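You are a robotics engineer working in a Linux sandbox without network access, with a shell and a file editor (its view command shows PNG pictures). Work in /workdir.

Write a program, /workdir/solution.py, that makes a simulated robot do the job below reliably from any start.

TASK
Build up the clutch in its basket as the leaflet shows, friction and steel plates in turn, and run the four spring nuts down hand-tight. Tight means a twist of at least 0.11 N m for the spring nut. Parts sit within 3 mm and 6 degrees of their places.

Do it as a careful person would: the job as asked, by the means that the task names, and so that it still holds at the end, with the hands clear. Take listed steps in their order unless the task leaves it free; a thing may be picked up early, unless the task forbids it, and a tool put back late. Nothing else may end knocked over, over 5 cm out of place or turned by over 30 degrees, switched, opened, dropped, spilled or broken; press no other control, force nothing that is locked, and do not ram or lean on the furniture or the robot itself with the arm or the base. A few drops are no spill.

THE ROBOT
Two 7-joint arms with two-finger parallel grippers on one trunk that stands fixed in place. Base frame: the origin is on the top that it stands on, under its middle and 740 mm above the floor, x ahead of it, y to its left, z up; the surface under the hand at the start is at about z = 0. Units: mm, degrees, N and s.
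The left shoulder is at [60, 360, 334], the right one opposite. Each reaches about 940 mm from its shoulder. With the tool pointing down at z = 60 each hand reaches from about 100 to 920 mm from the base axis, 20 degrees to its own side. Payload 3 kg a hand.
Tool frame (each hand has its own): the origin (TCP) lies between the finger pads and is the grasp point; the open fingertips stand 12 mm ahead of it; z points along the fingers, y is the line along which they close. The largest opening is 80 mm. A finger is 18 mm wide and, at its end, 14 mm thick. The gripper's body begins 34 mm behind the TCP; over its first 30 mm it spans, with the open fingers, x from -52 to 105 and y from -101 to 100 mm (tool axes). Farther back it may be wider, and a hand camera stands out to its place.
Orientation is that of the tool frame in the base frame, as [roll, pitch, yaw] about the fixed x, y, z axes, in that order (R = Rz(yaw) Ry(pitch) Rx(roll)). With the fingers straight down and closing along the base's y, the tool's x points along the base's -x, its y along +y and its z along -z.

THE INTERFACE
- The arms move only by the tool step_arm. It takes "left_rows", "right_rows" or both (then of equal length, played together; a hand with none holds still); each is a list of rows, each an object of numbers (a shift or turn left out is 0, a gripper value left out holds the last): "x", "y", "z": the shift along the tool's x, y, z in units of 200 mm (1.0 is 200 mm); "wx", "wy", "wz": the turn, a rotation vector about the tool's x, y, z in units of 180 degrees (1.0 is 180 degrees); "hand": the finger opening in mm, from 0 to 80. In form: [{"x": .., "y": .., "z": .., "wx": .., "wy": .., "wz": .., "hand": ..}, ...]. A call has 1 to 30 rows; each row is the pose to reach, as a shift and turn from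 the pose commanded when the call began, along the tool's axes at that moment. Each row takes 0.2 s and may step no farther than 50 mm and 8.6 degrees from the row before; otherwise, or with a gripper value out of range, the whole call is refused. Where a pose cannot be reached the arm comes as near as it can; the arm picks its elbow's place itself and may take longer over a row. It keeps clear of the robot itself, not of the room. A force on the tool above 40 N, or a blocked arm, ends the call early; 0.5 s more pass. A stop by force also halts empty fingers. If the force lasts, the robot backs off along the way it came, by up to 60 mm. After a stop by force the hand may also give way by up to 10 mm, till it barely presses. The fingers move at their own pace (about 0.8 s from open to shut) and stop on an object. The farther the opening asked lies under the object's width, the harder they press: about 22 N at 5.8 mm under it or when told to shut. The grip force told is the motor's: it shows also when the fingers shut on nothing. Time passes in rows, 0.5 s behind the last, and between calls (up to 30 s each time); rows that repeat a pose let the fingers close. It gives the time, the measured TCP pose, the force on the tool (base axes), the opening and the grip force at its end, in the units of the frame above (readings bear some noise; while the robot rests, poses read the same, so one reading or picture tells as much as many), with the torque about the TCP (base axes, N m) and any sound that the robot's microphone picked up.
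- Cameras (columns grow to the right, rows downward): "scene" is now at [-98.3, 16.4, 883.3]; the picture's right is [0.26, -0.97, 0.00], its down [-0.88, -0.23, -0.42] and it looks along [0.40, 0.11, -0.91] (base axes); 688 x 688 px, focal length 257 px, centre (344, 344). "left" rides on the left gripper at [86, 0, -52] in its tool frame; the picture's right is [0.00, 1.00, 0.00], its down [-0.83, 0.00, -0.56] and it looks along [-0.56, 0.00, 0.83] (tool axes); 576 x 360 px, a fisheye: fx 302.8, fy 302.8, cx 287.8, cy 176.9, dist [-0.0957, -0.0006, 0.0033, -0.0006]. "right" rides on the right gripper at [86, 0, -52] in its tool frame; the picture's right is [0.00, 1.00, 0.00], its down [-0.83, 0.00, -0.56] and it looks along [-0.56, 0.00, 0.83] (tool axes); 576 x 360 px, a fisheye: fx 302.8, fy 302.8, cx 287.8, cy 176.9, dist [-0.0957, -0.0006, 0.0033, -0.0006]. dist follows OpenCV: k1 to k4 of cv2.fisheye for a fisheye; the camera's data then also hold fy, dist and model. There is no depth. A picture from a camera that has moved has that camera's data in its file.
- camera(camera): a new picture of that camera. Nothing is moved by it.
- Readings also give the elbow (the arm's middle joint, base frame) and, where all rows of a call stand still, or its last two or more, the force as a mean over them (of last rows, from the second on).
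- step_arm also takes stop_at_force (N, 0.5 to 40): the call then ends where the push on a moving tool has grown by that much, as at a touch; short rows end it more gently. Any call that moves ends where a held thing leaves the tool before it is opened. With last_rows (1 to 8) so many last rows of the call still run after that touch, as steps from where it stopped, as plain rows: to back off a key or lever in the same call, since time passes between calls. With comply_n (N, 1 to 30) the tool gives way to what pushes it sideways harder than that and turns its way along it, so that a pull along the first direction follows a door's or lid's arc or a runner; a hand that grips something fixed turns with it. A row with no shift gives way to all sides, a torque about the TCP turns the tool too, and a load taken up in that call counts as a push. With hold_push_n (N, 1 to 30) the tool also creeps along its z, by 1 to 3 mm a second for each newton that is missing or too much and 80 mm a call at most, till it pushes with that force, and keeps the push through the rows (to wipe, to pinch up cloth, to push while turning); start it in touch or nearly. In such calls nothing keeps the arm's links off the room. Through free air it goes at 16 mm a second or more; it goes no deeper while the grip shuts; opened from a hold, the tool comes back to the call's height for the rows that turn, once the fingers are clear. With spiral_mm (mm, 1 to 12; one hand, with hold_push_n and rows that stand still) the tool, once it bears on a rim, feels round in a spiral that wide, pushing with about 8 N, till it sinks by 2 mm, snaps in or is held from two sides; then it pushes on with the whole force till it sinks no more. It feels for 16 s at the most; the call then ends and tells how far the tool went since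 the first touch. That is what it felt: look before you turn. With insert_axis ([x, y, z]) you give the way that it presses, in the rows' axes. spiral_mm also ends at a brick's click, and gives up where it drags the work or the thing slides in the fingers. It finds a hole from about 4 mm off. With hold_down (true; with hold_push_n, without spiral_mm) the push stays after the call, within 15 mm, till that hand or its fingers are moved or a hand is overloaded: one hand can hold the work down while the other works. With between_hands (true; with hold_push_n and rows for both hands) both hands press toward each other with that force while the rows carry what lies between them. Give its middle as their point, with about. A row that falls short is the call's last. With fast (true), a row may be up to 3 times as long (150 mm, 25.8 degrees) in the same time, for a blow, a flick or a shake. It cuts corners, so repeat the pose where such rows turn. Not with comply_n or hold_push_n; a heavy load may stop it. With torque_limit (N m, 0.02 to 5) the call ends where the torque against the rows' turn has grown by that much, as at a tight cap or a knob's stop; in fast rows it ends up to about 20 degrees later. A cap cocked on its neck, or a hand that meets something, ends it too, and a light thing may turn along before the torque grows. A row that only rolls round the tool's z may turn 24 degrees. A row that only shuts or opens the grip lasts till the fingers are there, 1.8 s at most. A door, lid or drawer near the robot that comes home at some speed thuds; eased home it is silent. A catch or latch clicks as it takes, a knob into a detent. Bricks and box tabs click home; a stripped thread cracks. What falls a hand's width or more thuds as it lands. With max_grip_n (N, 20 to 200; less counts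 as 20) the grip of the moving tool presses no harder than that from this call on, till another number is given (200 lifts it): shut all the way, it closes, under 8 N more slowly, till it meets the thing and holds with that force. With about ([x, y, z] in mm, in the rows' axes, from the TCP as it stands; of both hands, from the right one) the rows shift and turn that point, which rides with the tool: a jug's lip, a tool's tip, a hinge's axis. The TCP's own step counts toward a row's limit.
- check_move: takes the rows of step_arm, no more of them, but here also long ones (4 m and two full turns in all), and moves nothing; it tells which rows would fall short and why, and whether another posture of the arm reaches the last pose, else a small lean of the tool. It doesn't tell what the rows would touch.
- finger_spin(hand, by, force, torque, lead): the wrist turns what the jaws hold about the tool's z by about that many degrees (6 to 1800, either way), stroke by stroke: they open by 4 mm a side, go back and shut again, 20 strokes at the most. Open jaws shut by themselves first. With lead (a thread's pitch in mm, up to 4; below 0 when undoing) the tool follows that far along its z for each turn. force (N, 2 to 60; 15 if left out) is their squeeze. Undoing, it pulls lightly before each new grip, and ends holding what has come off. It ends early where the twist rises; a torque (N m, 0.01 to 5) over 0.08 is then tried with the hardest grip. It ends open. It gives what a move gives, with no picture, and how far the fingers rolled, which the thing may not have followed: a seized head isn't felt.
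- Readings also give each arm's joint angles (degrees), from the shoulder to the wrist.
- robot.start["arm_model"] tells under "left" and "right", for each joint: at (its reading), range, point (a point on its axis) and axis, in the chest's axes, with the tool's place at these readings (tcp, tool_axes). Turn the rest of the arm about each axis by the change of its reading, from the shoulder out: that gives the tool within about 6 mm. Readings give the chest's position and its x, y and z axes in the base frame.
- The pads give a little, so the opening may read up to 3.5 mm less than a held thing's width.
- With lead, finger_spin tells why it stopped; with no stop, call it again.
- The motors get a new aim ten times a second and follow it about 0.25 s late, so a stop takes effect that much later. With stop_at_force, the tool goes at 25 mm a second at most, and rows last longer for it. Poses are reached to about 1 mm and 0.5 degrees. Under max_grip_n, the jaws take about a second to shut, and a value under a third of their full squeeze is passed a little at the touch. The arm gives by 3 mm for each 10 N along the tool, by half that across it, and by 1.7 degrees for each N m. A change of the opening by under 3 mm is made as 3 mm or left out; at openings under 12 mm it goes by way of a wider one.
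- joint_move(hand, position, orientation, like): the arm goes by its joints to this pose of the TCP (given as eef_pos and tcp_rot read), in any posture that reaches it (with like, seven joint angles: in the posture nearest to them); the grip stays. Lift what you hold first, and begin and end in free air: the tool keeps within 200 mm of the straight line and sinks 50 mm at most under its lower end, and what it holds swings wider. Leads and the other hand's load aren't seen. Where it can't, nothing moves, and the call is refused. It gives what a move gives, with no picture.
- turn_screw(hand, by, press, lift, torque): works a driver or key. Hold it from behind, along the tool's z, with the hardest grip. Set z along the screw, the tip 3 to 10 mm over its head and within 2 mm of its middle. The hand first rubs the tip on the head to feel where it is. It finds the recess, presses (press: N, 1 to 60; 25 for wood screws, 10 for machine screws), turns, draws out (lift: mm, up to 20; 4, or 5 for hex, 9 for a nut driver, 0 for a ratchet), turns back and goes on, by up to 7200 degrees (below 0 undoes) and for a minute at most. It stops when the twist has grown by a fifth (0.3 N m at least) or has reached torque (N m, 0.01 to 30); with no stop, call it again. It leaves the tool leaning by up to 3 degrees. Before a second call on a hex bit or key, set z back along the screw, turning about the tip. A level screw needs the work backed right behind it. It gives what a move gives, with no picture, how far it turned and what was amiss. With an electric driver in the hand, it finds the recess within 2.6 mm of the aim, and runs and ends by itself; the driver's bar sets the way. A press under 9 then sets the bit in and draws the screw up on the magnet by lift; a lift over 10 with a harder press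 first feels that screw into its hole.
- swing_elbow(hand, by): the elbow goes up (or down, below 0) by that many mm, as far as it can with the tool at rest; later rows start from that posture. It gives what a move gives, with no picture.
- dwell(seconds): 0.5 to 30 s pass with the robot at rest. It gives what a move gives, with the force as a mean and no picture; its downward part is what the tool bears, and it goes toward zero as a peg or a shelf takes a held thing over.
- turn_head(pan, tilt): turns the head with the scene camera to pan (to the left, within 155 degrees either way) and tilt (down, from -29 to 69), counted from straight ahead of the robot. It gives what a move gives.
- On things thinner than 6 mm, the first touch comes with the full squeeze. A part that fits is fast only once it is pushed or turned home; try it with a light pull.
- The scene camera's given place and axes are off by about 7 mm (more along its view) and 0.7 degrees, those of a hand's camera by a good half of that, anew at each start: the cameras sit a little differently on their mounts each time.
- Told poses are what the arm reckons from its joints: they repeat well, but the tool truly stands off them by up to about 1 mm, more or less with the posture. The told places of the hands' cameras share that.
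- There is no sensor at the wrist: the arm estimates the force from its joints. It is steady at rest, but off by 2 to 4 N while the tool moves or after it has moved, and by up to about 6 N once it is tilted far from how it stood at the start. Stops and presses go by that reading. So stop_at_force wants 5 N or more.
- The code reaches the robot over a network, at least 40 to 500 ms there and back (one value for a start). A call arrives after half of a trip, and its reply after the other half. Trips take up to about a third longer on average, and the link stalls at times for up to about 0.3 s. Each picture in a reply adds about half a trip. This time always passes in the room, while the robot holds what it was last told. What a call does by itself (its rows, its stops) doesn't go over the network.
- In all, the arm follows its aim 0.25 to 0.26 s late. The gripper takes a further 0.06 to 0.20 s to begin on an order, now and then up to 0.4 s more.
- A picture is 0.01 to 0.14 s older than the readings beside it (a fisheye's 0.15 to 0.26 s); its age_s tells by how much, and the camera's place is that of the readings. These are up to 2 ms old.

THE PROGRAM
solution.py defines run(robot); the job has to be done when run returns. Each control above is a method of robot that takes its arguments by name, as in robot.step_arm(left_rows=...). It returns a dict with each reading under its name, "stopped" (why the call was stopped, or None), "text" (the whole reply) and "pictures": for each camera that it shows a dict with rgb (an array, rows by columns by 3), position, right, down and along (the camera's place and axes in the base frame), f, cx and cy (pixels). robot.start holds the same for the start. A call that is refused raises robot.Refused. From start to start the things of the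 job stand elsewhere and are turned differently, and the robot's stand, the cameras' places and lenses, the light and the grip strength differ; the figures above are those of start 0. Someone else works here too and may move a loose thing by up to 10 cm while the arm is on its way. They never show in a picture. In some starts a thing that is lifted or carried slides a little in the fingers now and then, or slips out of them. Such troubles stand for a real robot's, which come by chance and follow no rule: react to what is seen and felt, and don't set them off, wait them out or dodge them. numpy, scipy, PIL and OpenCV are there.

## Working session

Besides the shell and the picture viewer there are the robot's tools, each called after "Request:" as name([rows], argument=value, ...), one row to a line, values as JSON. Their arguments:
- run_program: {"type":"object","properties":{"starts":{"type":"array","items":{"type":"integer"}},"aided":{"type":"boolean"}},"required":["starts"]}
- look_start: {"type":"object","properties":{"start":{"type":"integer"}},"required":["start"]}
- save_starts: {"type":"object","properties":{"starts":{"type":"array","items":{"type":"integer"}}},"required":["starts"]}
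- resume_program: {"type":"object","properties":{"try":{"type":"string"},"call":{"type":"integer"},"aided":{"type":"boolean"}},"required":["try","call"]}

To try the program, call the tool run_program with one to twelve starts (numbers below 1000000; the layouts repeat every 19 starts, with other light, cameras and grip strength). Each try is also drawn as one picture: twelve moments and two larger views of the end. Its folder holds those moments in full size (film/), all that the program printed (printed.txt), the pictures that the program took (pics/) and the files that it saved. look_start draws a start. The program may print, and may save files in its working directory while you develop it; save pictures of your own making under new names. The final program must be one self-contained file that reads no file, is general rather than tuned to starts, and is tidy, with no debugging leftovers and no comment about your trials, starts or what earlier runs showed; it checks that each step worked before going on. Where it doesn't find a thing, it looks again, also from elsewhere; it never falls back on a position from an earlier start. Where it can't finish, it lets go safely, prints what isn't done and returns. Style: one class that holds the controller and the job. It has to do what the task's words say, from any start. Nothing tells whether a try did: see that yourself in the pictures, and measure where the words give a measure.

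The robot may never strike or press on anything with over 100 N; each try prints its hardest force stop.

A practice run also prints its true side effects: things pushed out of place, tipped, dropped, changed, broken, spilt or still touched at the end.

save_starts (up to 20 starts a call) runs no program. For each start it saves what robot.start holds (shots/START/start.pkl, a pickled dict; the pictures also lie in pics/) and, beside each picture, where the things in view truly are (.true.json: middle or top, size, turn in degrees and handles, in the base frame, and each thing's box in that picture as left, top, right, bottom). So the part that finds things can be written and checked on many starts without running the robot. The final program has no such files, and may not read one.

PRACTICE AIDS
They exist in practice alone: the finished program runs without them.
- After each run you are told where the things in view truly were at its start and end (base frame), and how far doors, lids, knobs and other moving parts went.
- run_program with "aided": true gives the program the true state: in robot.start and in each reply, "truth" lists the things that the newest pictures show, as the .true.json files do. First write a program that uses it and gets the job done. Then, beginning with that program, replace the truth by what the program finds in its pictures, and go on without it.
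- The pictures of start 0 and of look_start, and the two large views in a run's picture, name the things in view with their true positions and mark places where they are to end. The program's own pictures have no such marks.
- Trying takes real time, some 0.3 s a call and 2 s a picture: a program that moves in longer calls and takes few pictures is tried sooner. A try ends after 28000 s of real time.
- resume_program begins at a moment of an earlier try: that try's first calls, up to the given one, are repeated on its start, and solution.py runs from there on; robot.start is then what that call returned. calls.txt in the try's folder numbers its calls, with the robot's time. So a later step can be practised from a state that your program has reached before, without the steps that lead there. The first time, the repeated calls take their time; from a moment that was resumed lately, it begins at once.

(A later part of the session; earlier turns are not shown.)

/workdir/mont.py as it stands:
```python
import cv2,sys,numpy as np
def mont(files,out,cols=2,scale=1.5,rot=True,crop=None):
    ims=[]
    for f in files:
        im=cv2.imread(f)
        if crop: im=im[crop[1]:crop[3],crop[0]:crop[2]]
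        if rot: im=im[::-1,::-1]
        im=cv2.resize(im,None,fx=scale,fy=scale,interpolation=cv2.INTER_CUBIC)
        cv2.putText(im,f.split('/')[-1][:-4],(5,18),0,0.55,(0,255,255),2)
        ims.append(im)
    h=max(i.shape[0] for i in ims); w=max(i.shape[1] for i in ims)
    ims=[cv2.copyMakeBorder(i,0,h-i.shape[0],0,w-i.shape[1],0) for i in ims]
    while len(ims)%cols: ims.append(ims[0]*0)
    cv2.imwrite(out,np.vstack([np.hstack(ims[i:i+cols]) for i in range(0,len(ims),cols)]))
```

View /workdir/v/a.png

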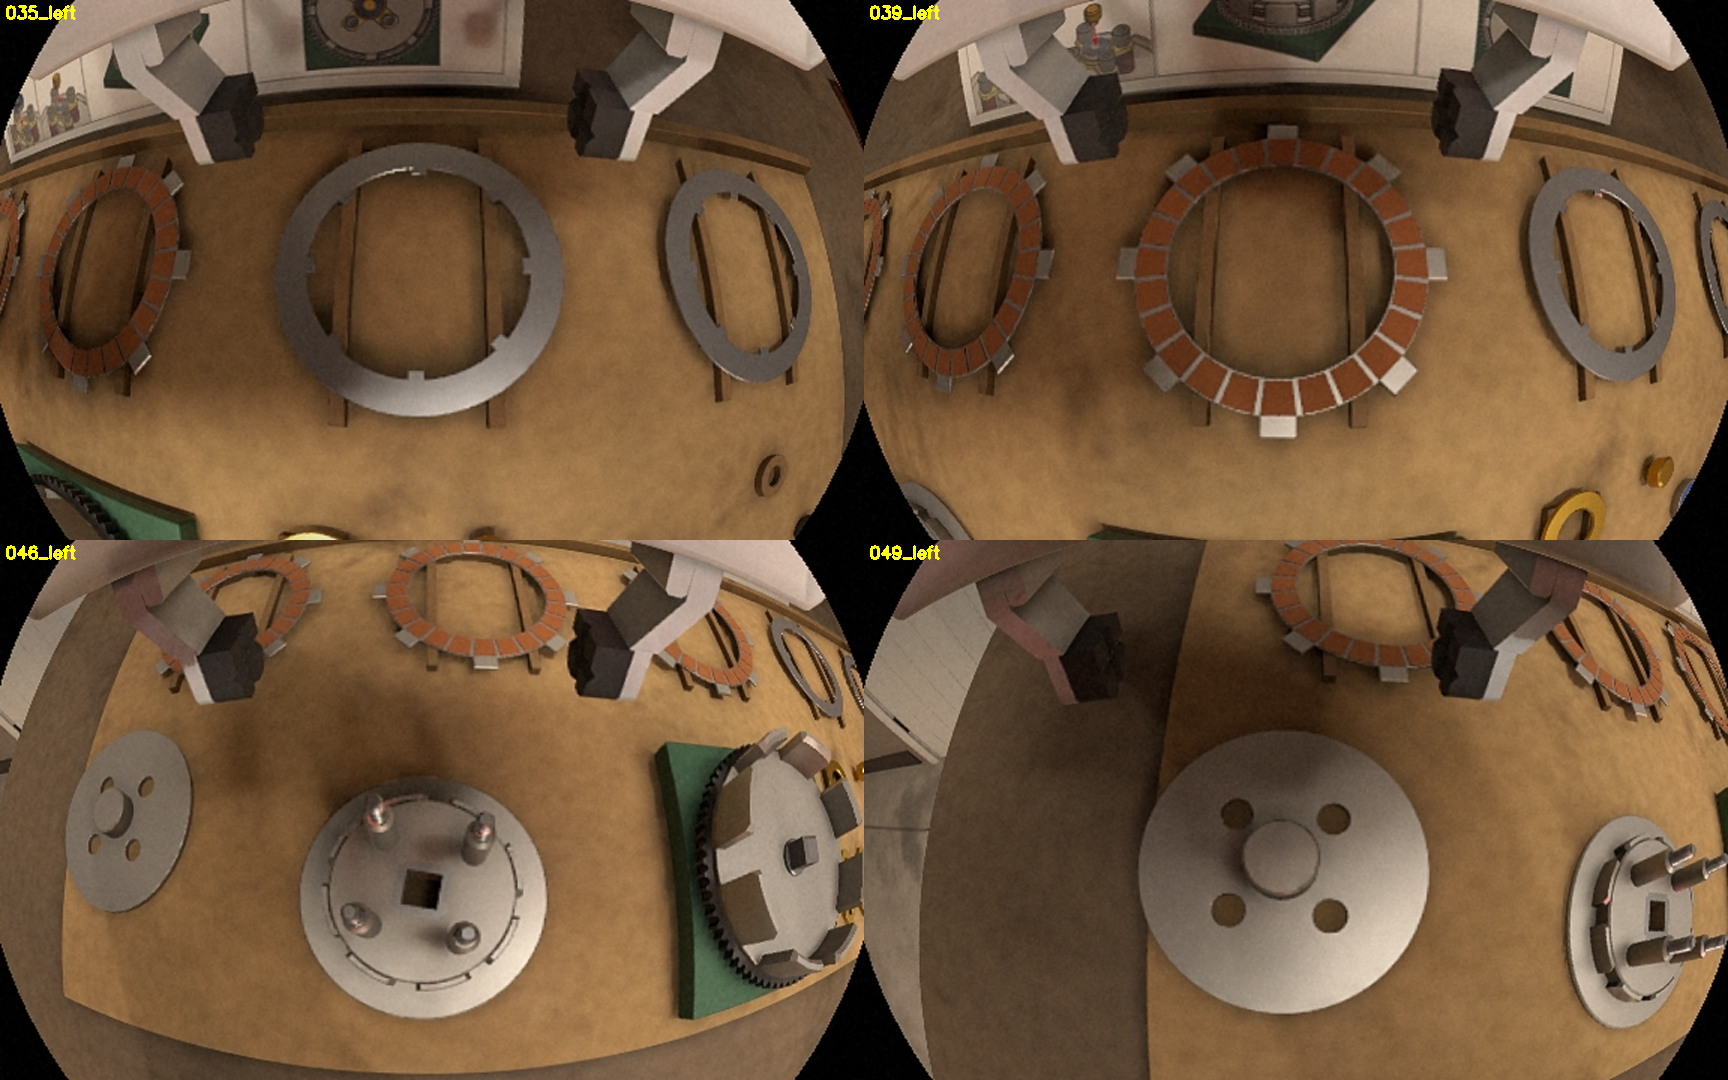

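View /workdir/v/b.png

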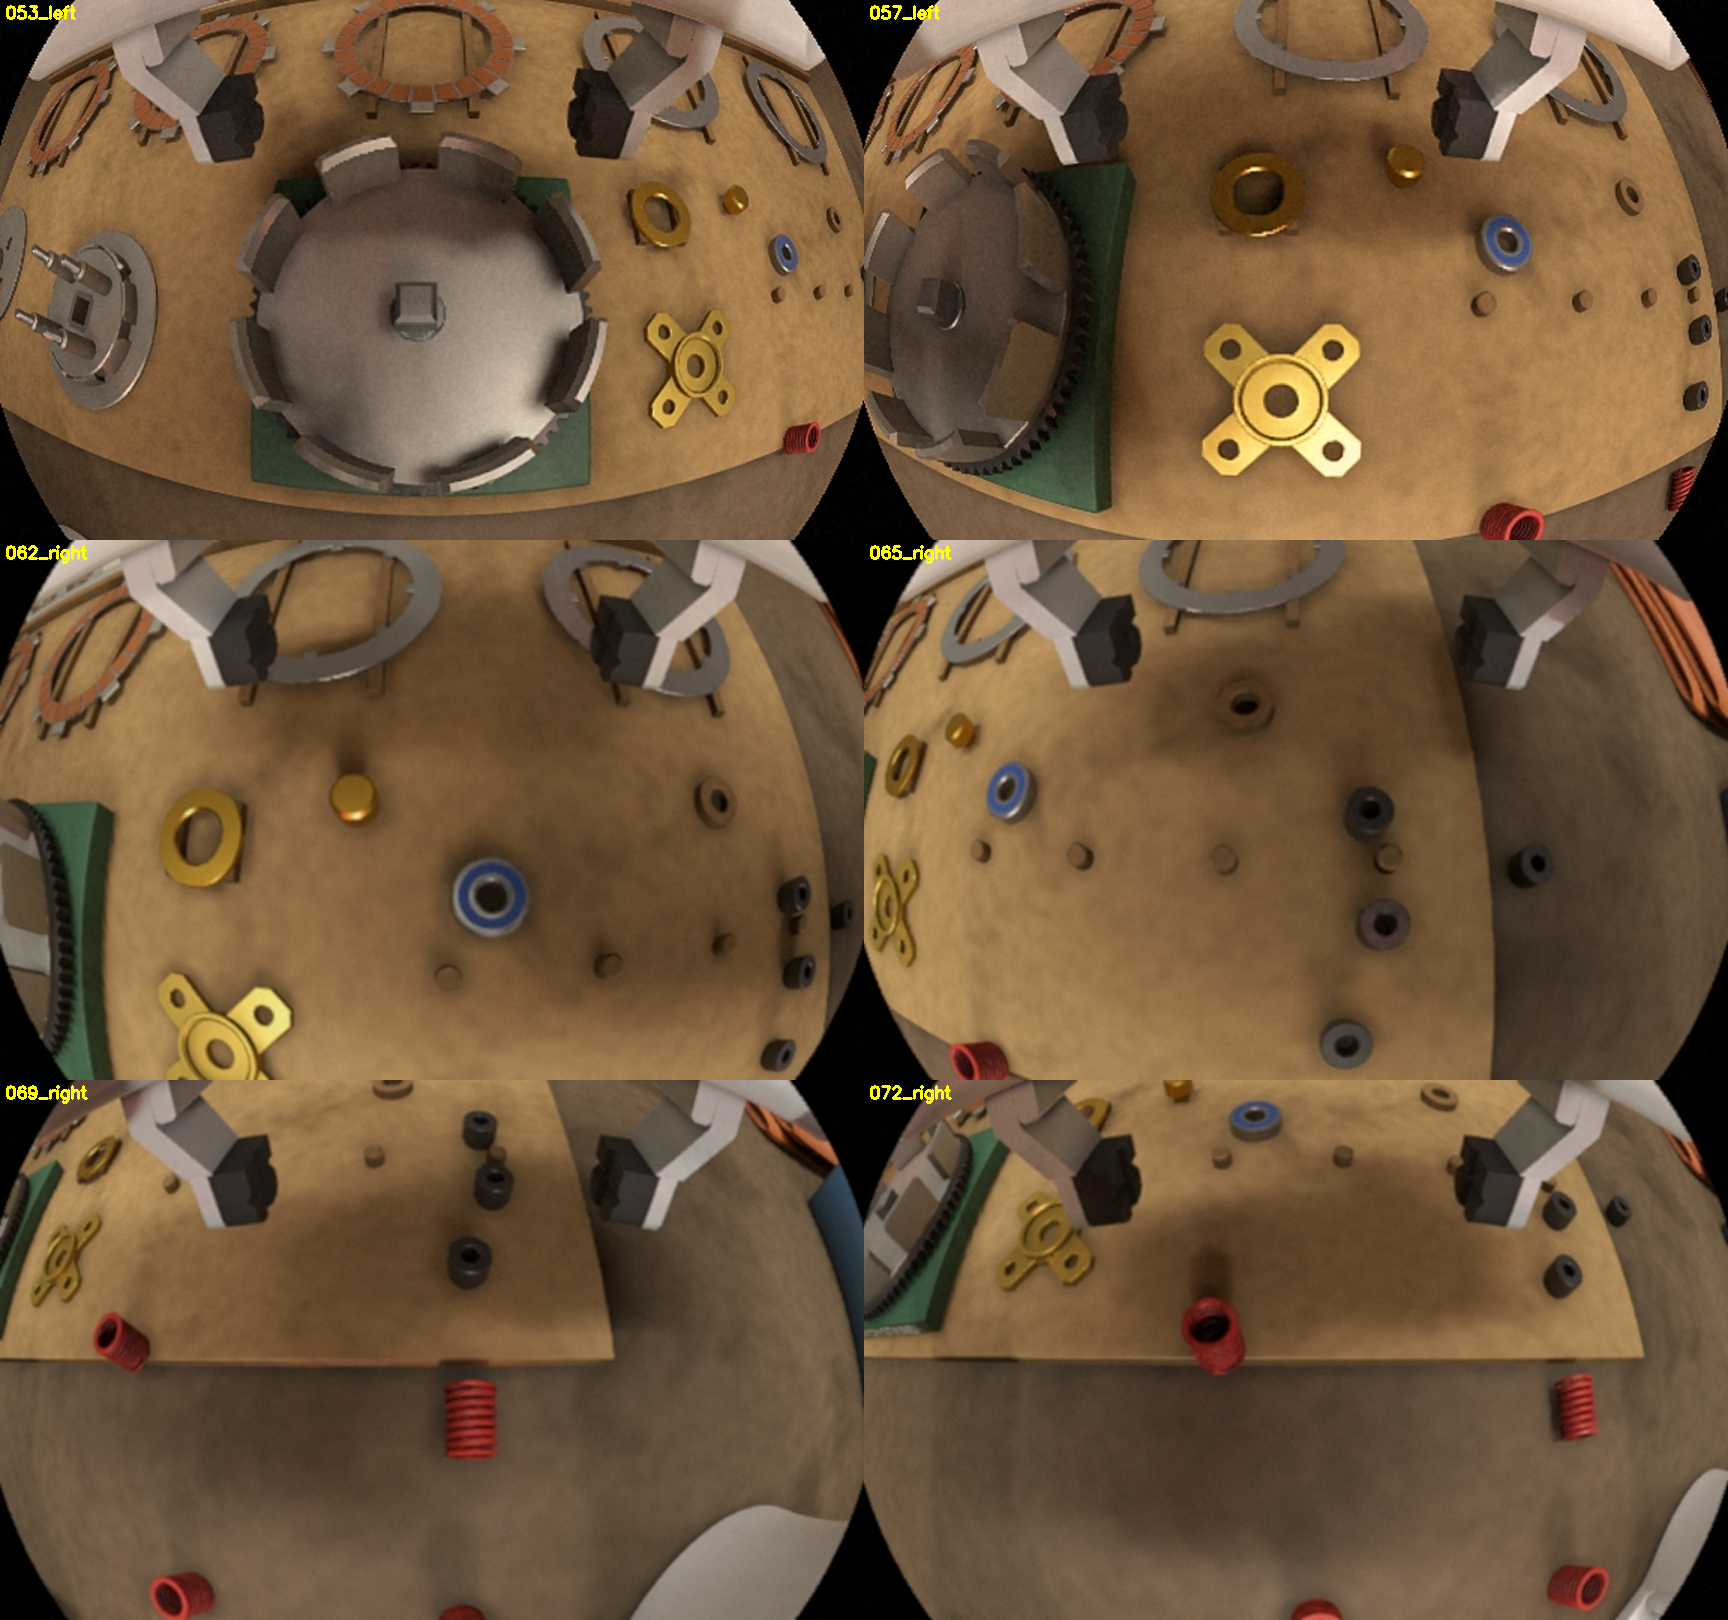

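```bash
cd /workdir; cat > dev.py <<'EOF'
import numpy as np, os, pickle
from scipy.spatial.transform import Rotation as Rot
def down(yaw=0.0, pitch=0.0):
    return Rot.from_euler('z', yaw, degrees=True).as_matrix() @ Rot.from_euler('y', pitch, degrees=True).as_matrix() @ np.diag([-1., 1, -1])
class C:
    def __init__(s, robot):
        s.r = robot; s.st = robot.start; s.log=[]
    def pose(s, h):
        return np.array(s.st[h+'_eef_pos'], float), Rot.from_euler('xyz', s.st[h+'_tcp_rot'], degrees=True).as_matrix()
    def go(s, h, p, R, step=40, hand=None, **kw):
        while True:
            p0, R0 = s.pose(h)
            d = R0.T @ (np.array(p, float) - p0); w = Rot.from_matrix(R0.T @ R).as_rotvec(degrees=True)
            n = int(max(1, np.ceil(np.linalg.norm(d)/step), np.ceil(np.linalg.norm(w)/8)))
            rows = [dict(zip(['x','y','z','wx','wy','wz'], map(float, np.r_[d/200, w/180]*(i+1)/n))) for i in range(min(n,30))]
            if hand is not None:
                for r in rows: r['hand']=hand
            s.st = s.r.step_arm(**{h+'_rows': rows}, **kw)
            if n<=30 or s.st['stopped']: return s.st
    def shot(s,h,tag=''):
        s.r.dwell(seconds=0.5)
        r = s.r.camera(camera=h); s.st=r if h+'_eef_pos' in r else s.st
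        s.log.append(dict(tag=tag,hand=h,pic=r['pictures'][h],pos=s.st[h+'_eef_pos'],rot=s.st[h+'_tcp_rot'],width=s.st[h+'_grip_width'],truth=r.get('truth')))
        return r
    def view(s,h,tgt,yaw,pitch,dist,tag=''):
        R=down(yaw,pitch)
        al=R@np.array([-0.563,0,0.826])
        c=np.array(tgt)-al*dist
        s.go(h, c - R @ np.array([86, 0, -52.]), R)
        s.shot(h,tag)
        print(tag,yaw,pitch,s.st[h+'_eef_pos'],s.st[h+'_tcp_rot'],s.st['stopped'])
    def save(s): pickle.dump(s.log,open('log.pkl','wb'))
EOF
cat > solution.py <<'EOF'
import sys; sys.path.insert(0,'/workdir')
from dev import *
def run(robot):
    c = C(robot); h='left'
    c.go('right',[400,-400,350],down())
    for tag,t,d in [('basket',(280,130,35),160),('hub',(282,323,35),165)]:
        for yaw,p in [(0,30),(0,0),(-45,15),(-90,15),(-90,-15),(-45,-20),(0,-20),(45,0)]:
            c.view(h,t,yaw,p,d+(15 if p<0 else 0),tag)
    for yaw,p in [(0,28),(-60,0),(0,-18)]:
        c.view(h,(318,498,15),yaw,p,150,'press')
    for tag,t in [('fric',(460,290,19)),('steel',(460,-30,18))]:
        for yaw,p in [(-90,30),(-45,0)]:
            c.view(h,t,yaw,p,135,tag)
    for tag,t in [('washer',(340,-15,19)),('lifter',(260,-5,15)),('bear',(330,-80,15))]:
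        for yaw,p in [(-90,30),(-45,0)]:
            c.view(h,t,yaw,p,125,tag)
    print(list(c.st)); print(c.st['text'])
    c.save()
EOF
```

```text
(no output)
```

Request:
run_program(starts=[0], aided=true)

```text
start 0: the program ran to its end; ended at 89 s after 88 calls; force stops 0; side effects: none; picture: runs/003_start0/film.png
truly, at the start (base frame, mm): thrust washer middle [340.0, 5.0, 18.0], turned -90.0 degrees; clutch hub middle [282.0, 323.0, 39.0], turned 170.0 degrees; friction plate middle [460.0, 450.0, 18.0], turned -90.0 degrees; steel plate middle [460.0, -30.0, 17.0], turned -90.0 degrees; friction plate middle [460.0, 290.0, 18.0], turned -90.0 degrees; steel plate middle [460.0, -190.0, 17.0], turned -90.0 degrees; friction plate middle [460.0, 130.0, 18.0], turned -90.0 degrees; pressure plate middle [318.0, 498.0, 17.0], turned 87.0 degrees; lifter plate middle [260.0, -5.0, 14.0], turned -90.0 degrees; clutch spring middle [203.0, -92.0, 21.0], turned -116.0 degrees; clutch spring middle [102.0, -231.0, 12.0], turned -36.0 degrees; clutch spring middle [178.0, -234.0, 9.0], turned 90.0 degrees; clutch spring middle [105.0, -126.0, 12.0], turned -68.0 degrees; release bearing middle [321.0, -99.0, 14.0], turned -180.0 degrees; push pin middle [352.0, -55.0, 18.0], turned -16.0 degrees; spring nut middle [309.0, -243.0, 17.0], turned -23.0 degrees
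truly, at the end (base frame, mm): thrust washer middle [340.0, 5.0, 18.0], turned -90.0 degrees; clutch hub middle [282.0, 323.0, 39.0], turned 170.0 degrees; friction plate middle [460.0, 450.0, 18.0], turned -90.0 degrees; steel plate middle [460.0, -30.0, 17.0], turned -90.0 degrees; friction plate middle [460.0, 290.0, 18.0], turned -90.0 degrees; steel plate middle [460.0, -190.0, 17.0], turned -90.0 degrees; friction plate middle [460.0, 130.0, 18.0], turned -90.0 degrees; pressure plate middle [318.0, 498.0, 17.0], turned 87.0 degrees; lifter plate middle [260.0, -5.0, 14.0], turned -90.0 degrees; clutch spring middle [203.0, -92.0, 21.0], turned -116.0 degrees; clutch spring middle [102.0, -231.0, 12.0], turned -36.0 degrees; clutch spring middle [178.0, -234.0, 9.0], turned 90.0 degrees; clutch spring middle [105.0, -126.0, 12.0], turned -68.0 degrees; release bearing middle [321.0, -99.0, 14.0], turned -180.0 degrees; push pin middle [352.0, -55.0, 18.0], turned -16.0 degrees; spring nut middle [309.0, -243.0, 17.0], turned -23.0 degrees
 102.4] None
hub -90 -15 [285.7, 309.2, 118.7] [180.0, -15.1, 102.5] None
hub -45 -20 [285.6, 309.2, 120.4] [-180.0, -14.6, 103.1] None
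hub 0 -20 [285.6, 309.2, 120.4] [-180.0, -14.6, 103.1] None
hub 45 0 [283.4, 311.2, 120.4] [177.5, -12.1, 126.5] None
press 0 28 [283.4, 311.1, 120.4] [177.5, -12.2, 126.4] None
press -60 0 [283.4, 311.1, 120.4] [177.5, -12.2, 126.4] None
press 0 -18 [284.2, 312.1, 120.4] [177.5, -12.2, 126.9] None
fric -90 30 [284.2, 312.2, 120.4] [177.5, -12.2, 126.9] None
fric -45 0 [284.2, 312.2, 120.4] [177.5, -12.2, 126.9] None
steel -90 30 [284.2, 312.2, 120.4] [177.5, -12.2, 126.9] None
steel -45 0 [284.2, 312.2, 120.4] [177.5, -12.2, 126.9] None
washer -90 30 [295.0, 239.0, 107.5] [176.8, -16.0, 119.9] None
washer -45 0 [295.1, 239.1, 107.6] [176.8, -15.9, 119.9] None
lifter -90 30 [290.2, 203.1, 100.1] [176.9, -17.5, 116.4] None
lifter -45 0 [290.9, 202.0, 100.3] [176.9, -17.5, 116.4] None
bear -90 30 [290.9, 202.0, 100.2] [176.9, -17.5, 116.4] None
bear -45 0 [290.8, 202.0, 100.2] [176.9, -17.5, 116.4] None
['stopped', 'text', 'time_s', 'left_eef_pos', 'left_tcp_rot', 'left_contact_force', 'left_wrist_torque', 'left_grip_width', 'left_grip_force', 'left_joint angles', 'left_elbow', 'left hand out of reach, approached as far as the arm can', 'right_eef_pos', 'right_tcp_rot', 'right_contact_force', 'right_wrist_torque', 'right_grip_width', 'right_grip_force', 'right_joint angles', 'right_elbow', "left joints allow a turn about the tool's z of", 'chest position', 'chest axes', 'head pan, tilt', 'truth', 'pictures']
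time_s: 87.0
left_eef_pos: [290.8, 202.0, 100.2]
left_tcp_rot: [176.9, -17.5, 116.4]
left_contact_force: [0.9, -0.3, 0.2]
left_wrist_torque: [0.05, 0.31, 0.09]
left_grip_width: 80.1
left_grip_force: 0.1
left_joint angles: [-29.7, -98.4, 97.5, 160.4, 82.1, 97.1, -76.2]
left_elbow: [-169.9, 134.9, 277.1]
left hand out of reach, approached as far as the arm can: row 1 (row 1: the arm would meet the robot's body; short by 37.0 mm and 3.0 degrees)
right_eef_pos: [400.8, -399.8, 350.1]
right_tcp_rot: [180.0, 0.0, -180.0]
right_contact_force: [-0.1, 1.1, 1.3]
right_wrist_torque: [-0.2, -0.25, -0.01]
right_grip_width: 80.1
right_grip_force: 0.1
right_joint angles: [2.1, -38.5, -7.8, 151.4, -5.3, 66.9, -2.0]
right_elbow: [-72.2, -376.0, 632.0]
left joints allow a turn about the tool's z of: [0.0, -190.0]
chest position: [0.0, 0.2, 333.9]
chest axes: [[1.0, 0.0, 0.0], [0.0, 1.0, 0.0], [0.0, 0.0, 1.0]]
head pan, tilt: [14.9, 65.2]
```

```bash
cd /workdir; head -12 runs/003_start0/printed.txt; ls runs/003_start0/film
```

```text
basket 0 30 [316.1, 130.0, 106.4] [180.0, -30.1, -180.0] None
basket 0 0 [276.1, 130.4, 115.3] [-179.9, 0.0, -179.9] None
basket -45 15 [292.4, 118.0, 113.8] [-179.9, -14.9, 134.8] None
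basket -90 15 [279.4, 112.7, 113.6] [-179.9, -15.3, 90.0] None
basket -90 -15 [280.0, 166.9, 120.6] [179.8, 15.1, 90.2] None
basket -45 -20 [275.7, 164.9, 119.4] [179.6, 16.1, 98.0] None
basket 0 -20 [274.5, 162.0, 119.2] [179.5, 16.1, 102.0] None
basket 45 0 [276.8, 126.8, 115.0] [179.8, 0.1, -135.1] None
hub 0 30 [318.2, 324.0, 111.4] [-179.7, -30.0, -179.9] None
hub 0 0 [289.2, 322.3, 116.7] [-180.0, -9.4, 179.9] None
hub -45 15 [293.2, 312.5, 117.6] [-179.6, -15.3, 134.8] None
hub -90 15 [284.7, 309.2, 117.9] [-180.0, -15.2, 102.4] None
00_0s.png
01_6s.png
02_19s.png
03_24s.png
04_35s.png
05_40s.png
06_52s.png
07_58s.png
08_69s.png
09_74s.png
10_85s.png
11_89s.png
```

View /workdir/runs/003_start0/film.png

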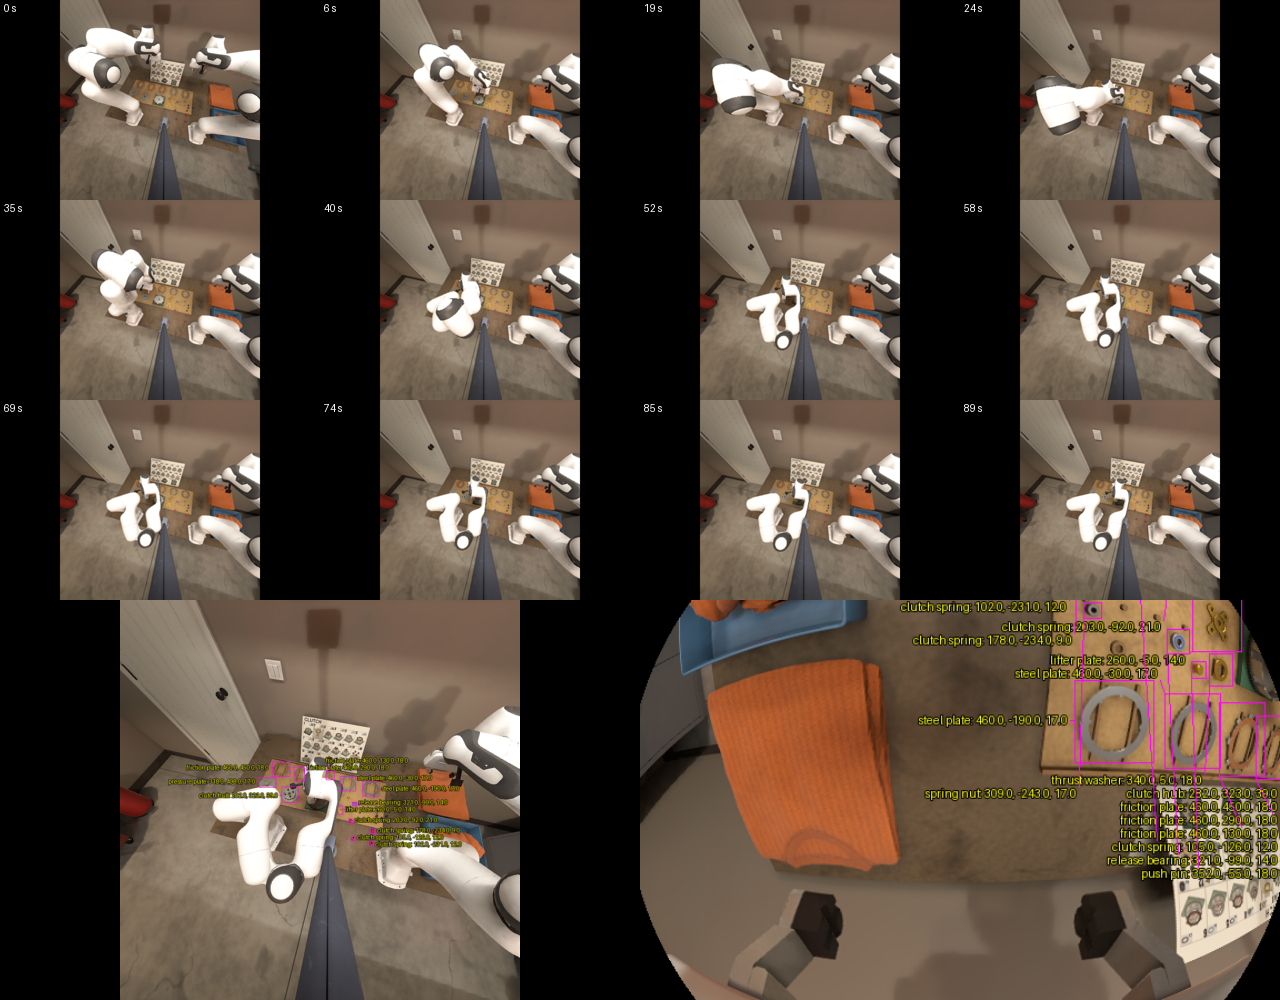

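```bash
cd /workdir; cat > cam.py <<'EOF'
import numpy as np, cv2, json, pickle, glob
from scipy.spatial.transform import Rotation as Rot
def loadpic(f):
    d=json.load(open(f[:-4]+'.json')); d['rgb']=cv2.imread(f)[:,:,::-1].copy(); return d
def camR(p):
    R=np.array([p['right'],p['down'],p['along']],float).T
    u,_,vt=np.linalg.svd(R); return u@vt
def corrected(p,x):
    R=camR(p); return np.array(p['position'],float)+R@x[:3], R@Rot.from_rotvec(x[3:6],degrees=True).as_matrix()
def project(p,P,x=np.zeros(6)):
    c,R=corrected(p,x); q=(np.asarray(P,float)-c)@R
    if 'dist' not in p: return q[...,:2]/q[...,2:]*p['f']+[p['cx'],p['cy']]
    r=np.hypot(q[...,0],q[...,1]); th=np.arctan2(r,q[...,2]); k=p['dist']; t2=th*th
    d=th*(1+t2*(k[0]+t2*(k[1]+t2*(k[2]+t2*k[3]))))/np.maximum(r,1e-9)
    return np.stack([q[...,0]*d*p['f']+p['cx'],q[...,1]*d*p['fy']+p['cy']],-1)
def rays(p,uv,x=np.zeros(6)):
    c,R=corrected(p,x); uv=np.asarray(uv,float)
    a=(uv[...,0]-p['cx'])/p['f']; b=(uv[...,1]-p['cy'])/p.get('fy',p['f'])
    if 'dist' not in p: d=np.stack([a,b,np.ones_like(a)],-1)
    else:
        rd=np.hypot(a,b); th=rd.copy(); k=p['dist']
        for _ in range(20):
            t2=th*th; th=rd/(1+t2*(k[0]+t2*(k[1]+t2*(k[2]+t2*k[3]))))
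        s=np.sin(th)/np.maximum(rd,1e-9); d=np.stack([a*s,b*s,np.cos(th)],-1)
    d=d@R.T; return c,d/np.linalg.norm(d,axis=-1,keepdims=True)
def rectify(p,x,cx,cy,z,half,res):
    n=int(2*half/res); g=(np.arange(n)-(n-1)/2)*res
    X,Y=np.meshgrid(cx-g,cy-g,indexing='ij')
    uv=project(p,np.stack([X,Y,np.full_like(X,z)],-1),x).astype(np.float32)
    return cv2.remap(p['rgb'],uv[...,0],uv[...,1],cv2.INTER_CUBIC)
EOF
cat > ba.py <<'EOF'
from cam import *
from scipy.optimize import least_squares
import sys
def calib(pics,off=0.0):
    sift=cv2.SIFT_create(contrastThreshold=0.015); F=[]
    for p in pics:
        g=cv2.cvtColor(p['rgb'],cv2.COLOR_RGB2GRAY)
        m=np.zeros(g.shape,np.uint8); cv2.circle(m,(288,177),270,255,-1); m[245:,:]=0; m[245:345,195:380]=255
        k,d=sift.detectAndCompute(g,m); F.append((np.array([a.pt for a in k])-0.25+off,d))
    M=[]
    for i in range(len(pics)):
        for j in range(i+1,len(pics)):
            b=np.linalg.norm(np.subtract(pics[i]['position'],pics[j]['position']))
            if b<20 or b>200: continue
            ms=[a for a,b in cv2.BFMatcher().knnMatch(F[i][1],F[j][1],k=2) if a.distance<0.7*b.distance]
            if len(ms)>5: M.append((i,j,F[i][0][[m.queryIdx for m in ms]],F[j][0][[m.trainIdx for m in ms]]))
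    def res(x):
        out=[]
        for i,j,a,b in M:
            c1,d1=rays(pics[i],a,x); c2,d2=rays(pics[j],b,x); t=c2-c1; t/=np.linalg.norm(t)
            e=np.cross(d1,d2)@t; n=np.sqrt(np.sum(np.cross(d1,t)**2,1)+np.sum(np.cross(d2,t)**2,1))
            out.append(e/n*300)
        return np.concatenate(out)
    x=np.zeros(6)
    for s in (3,1,0.4):
        r=least_squares(res,x,loss='cauchy',f_scale=s); x=r.x
    e=res(x); J=r.jac
    print(len(e),np.median(abs(e)),x.round(3),np.sqrt(np.diag(np.linalg.inv(J.T@J))).round(3)*0.4)
    for (i,j,a,b),k in zip(M,np.cumsum([len(m[2]) for m in M])):
        if len(a)>60: print(i,j,len(a),np.median(e[k-len(a):k]).round(2),np.median(abs(e[k-len(a):k])).round(2),end=' | ')
    return x
if __name__=='__main__':
    pics=[loadpic(f) for f in sorted(glob.glob('runs/002_start0/pics/*left.png'))[1:]+sorted(glob.glob('runs/003_start0/pics/*left.png'))[1:16]]
    np.save('x0.npy',calib(pics))
EOF
python3 ba.py; python3 -c "
import pickle
L=pickle.load(open('runs/003_start0/log.pkl','rb'))
print({k:v for k,v in L[0]['pic'].items() if k!='rgb'},L[0]['pos'],L[0]['rot']); print([(t['name'],t['centre']) for t in L[0]['truth']] if isinstance(L[0]['truth'],list) else L[0]['truth'])"
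```

```text
5579 3.9965447545811914 [-4.491  1.767 -3.065 -0.223 -0.082 -0.02 ] [0.0856 0.1264 0.1408 0.0172 0.0152 0.0068]
0 1 93 0.34 20.71 | 0 2 148 0.09 0.4 | 0 3 139 0.03 0.34 | 0 6 122 -0.04 0.38 | 0 7 153 -0.14 0.5 | 1 2 133 -0.08 0.41 | 1 3 95 0.38 2.65 | 1 5 103 0.3 0.47 | 1 6 86 0.41 16.18 | 2 3 165 0.11 0.5 | 2 4 114 1.58 3.76 | 2 5 108 -0.36 25.65 | 2 6 115 0.13 1.4 | 2 7 85 0.0 33.72 | 3 4 184 0.12 0.5 | 3 6 99 -18.61 43.71 | 3 7 114 0.01 0.44 | 3 8 72 0.06 0.43 | 4 7 76 -0.37 16.27 | 4 8 103 0.19 0.31 | 5 6 145 -0.23 0.49 | 5 7 63 -0.16 1.36 | 6 7 139 0.13 0.6 | 7 8 220 -0.35 0.42 | 10 11 92 -0.35 0.6 | 14 16 72 0.27 0.4 | 20 22 103 0.01 0.24 | {'position': array([268.3, 130.5, 194.6]), 'right': array([-8.0e-04,  1.0e+00, -2.4e-03]), 'down': array([0.9973, 0.001 , 0.0733]), 'along': array([ 0.0733, -0.0023, -0.9973]), 'f': 302.8, 'cx': 287.8, 'cy': 176.9, 'fy': 302.8, 'dist': array([-0.0957, -0.0006,  0.0033, -0.0006]), 'model': 'fisheye', 'age_s': 0.239} [316.1, 130.0, 106.4] [180.0, -30.1, -180.0]
[('thrust washer', [340.0, 5.0, 18.0]), ('clutch hub', [282.0, 323.0, 39.0]), ('friction plate', [460.0, 450.0, 18.0]), ('steel plate', [460.0, -30.0, 17.0]), ('friction plate', [460.0, 290.0, 18.0]), ('steel plate', [460.0, -190.0, 17.0]), ('friction plate', [460.0, 130.0, 18.0]), ('pressure plate', [318.0, 498.0, 17.0]), ('lifter plate', [260.0, -5.0, 14.0]), ('clutch spring', [203.0, -92.0, 21.0]), ('clutch spring', [102.0, -231.0, 12.0]), ('clutch spring', [178.0, -234.0, 9.0]), ('clutch spring', [105.0, -126.0, 12.0]), ('release bearing', [321.0, -99.0, 14.0]), ('push pin', [352.0, -55.0, 18.0]), ('spring nut', [309.0, -243.0, 17.0])]
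```

```bash
cd /workdir; cat > meas.py <<'EOF'
from cam import *
def grid(im,half,res,step=10,label=''):
    im=np.ascontiguousarray(im[:,:,::-1]); n=im.shape[0]; ov=im.copy()
    for k in range(-int(half//step),int(half//step)+1):
        p=int(round((n-1)/2+k*step/res)); c=(0,255,255) if k==0 else (255,255,0)
        cv2.line(ov,(p,0),(p,n),c,1); cv2.line(ov,(0,p),(n,p),c,1)
    im=cv2.addWeighted(im,0.75,ov,0.25,0); cv2.putText(im,label,(5,15),0,0.5,(0,255,255),1); return im
EOF
python3 -c "
from meas import *
x=np.load('x0.npy'); d='runs/002_start0/pics/'
A=[('035',460,-30,18),('039',460,130,19),('049',318,498,13),('053',282,130,55)]
ims=[grid(rectify(loadpic(d+n+'_left.png'),x,a,b,z,75,0.2),75,0.2,10,n+f' z={z}') for n,a,b,z in A]
cv2.imwrite('v/a.png',np.vstack([np.hstack(ims[:2]),np.hstack(ims[2:])]))
from mont import *
fs=sorted(glob.glob('runs/003_start0/pics/*left.png'))[1:]
mont([fs[i] for i in (0,4,8,11)],'v/b.png',2,2.4,True,(120,10,456,340))
"
```

```text
(no output)
```

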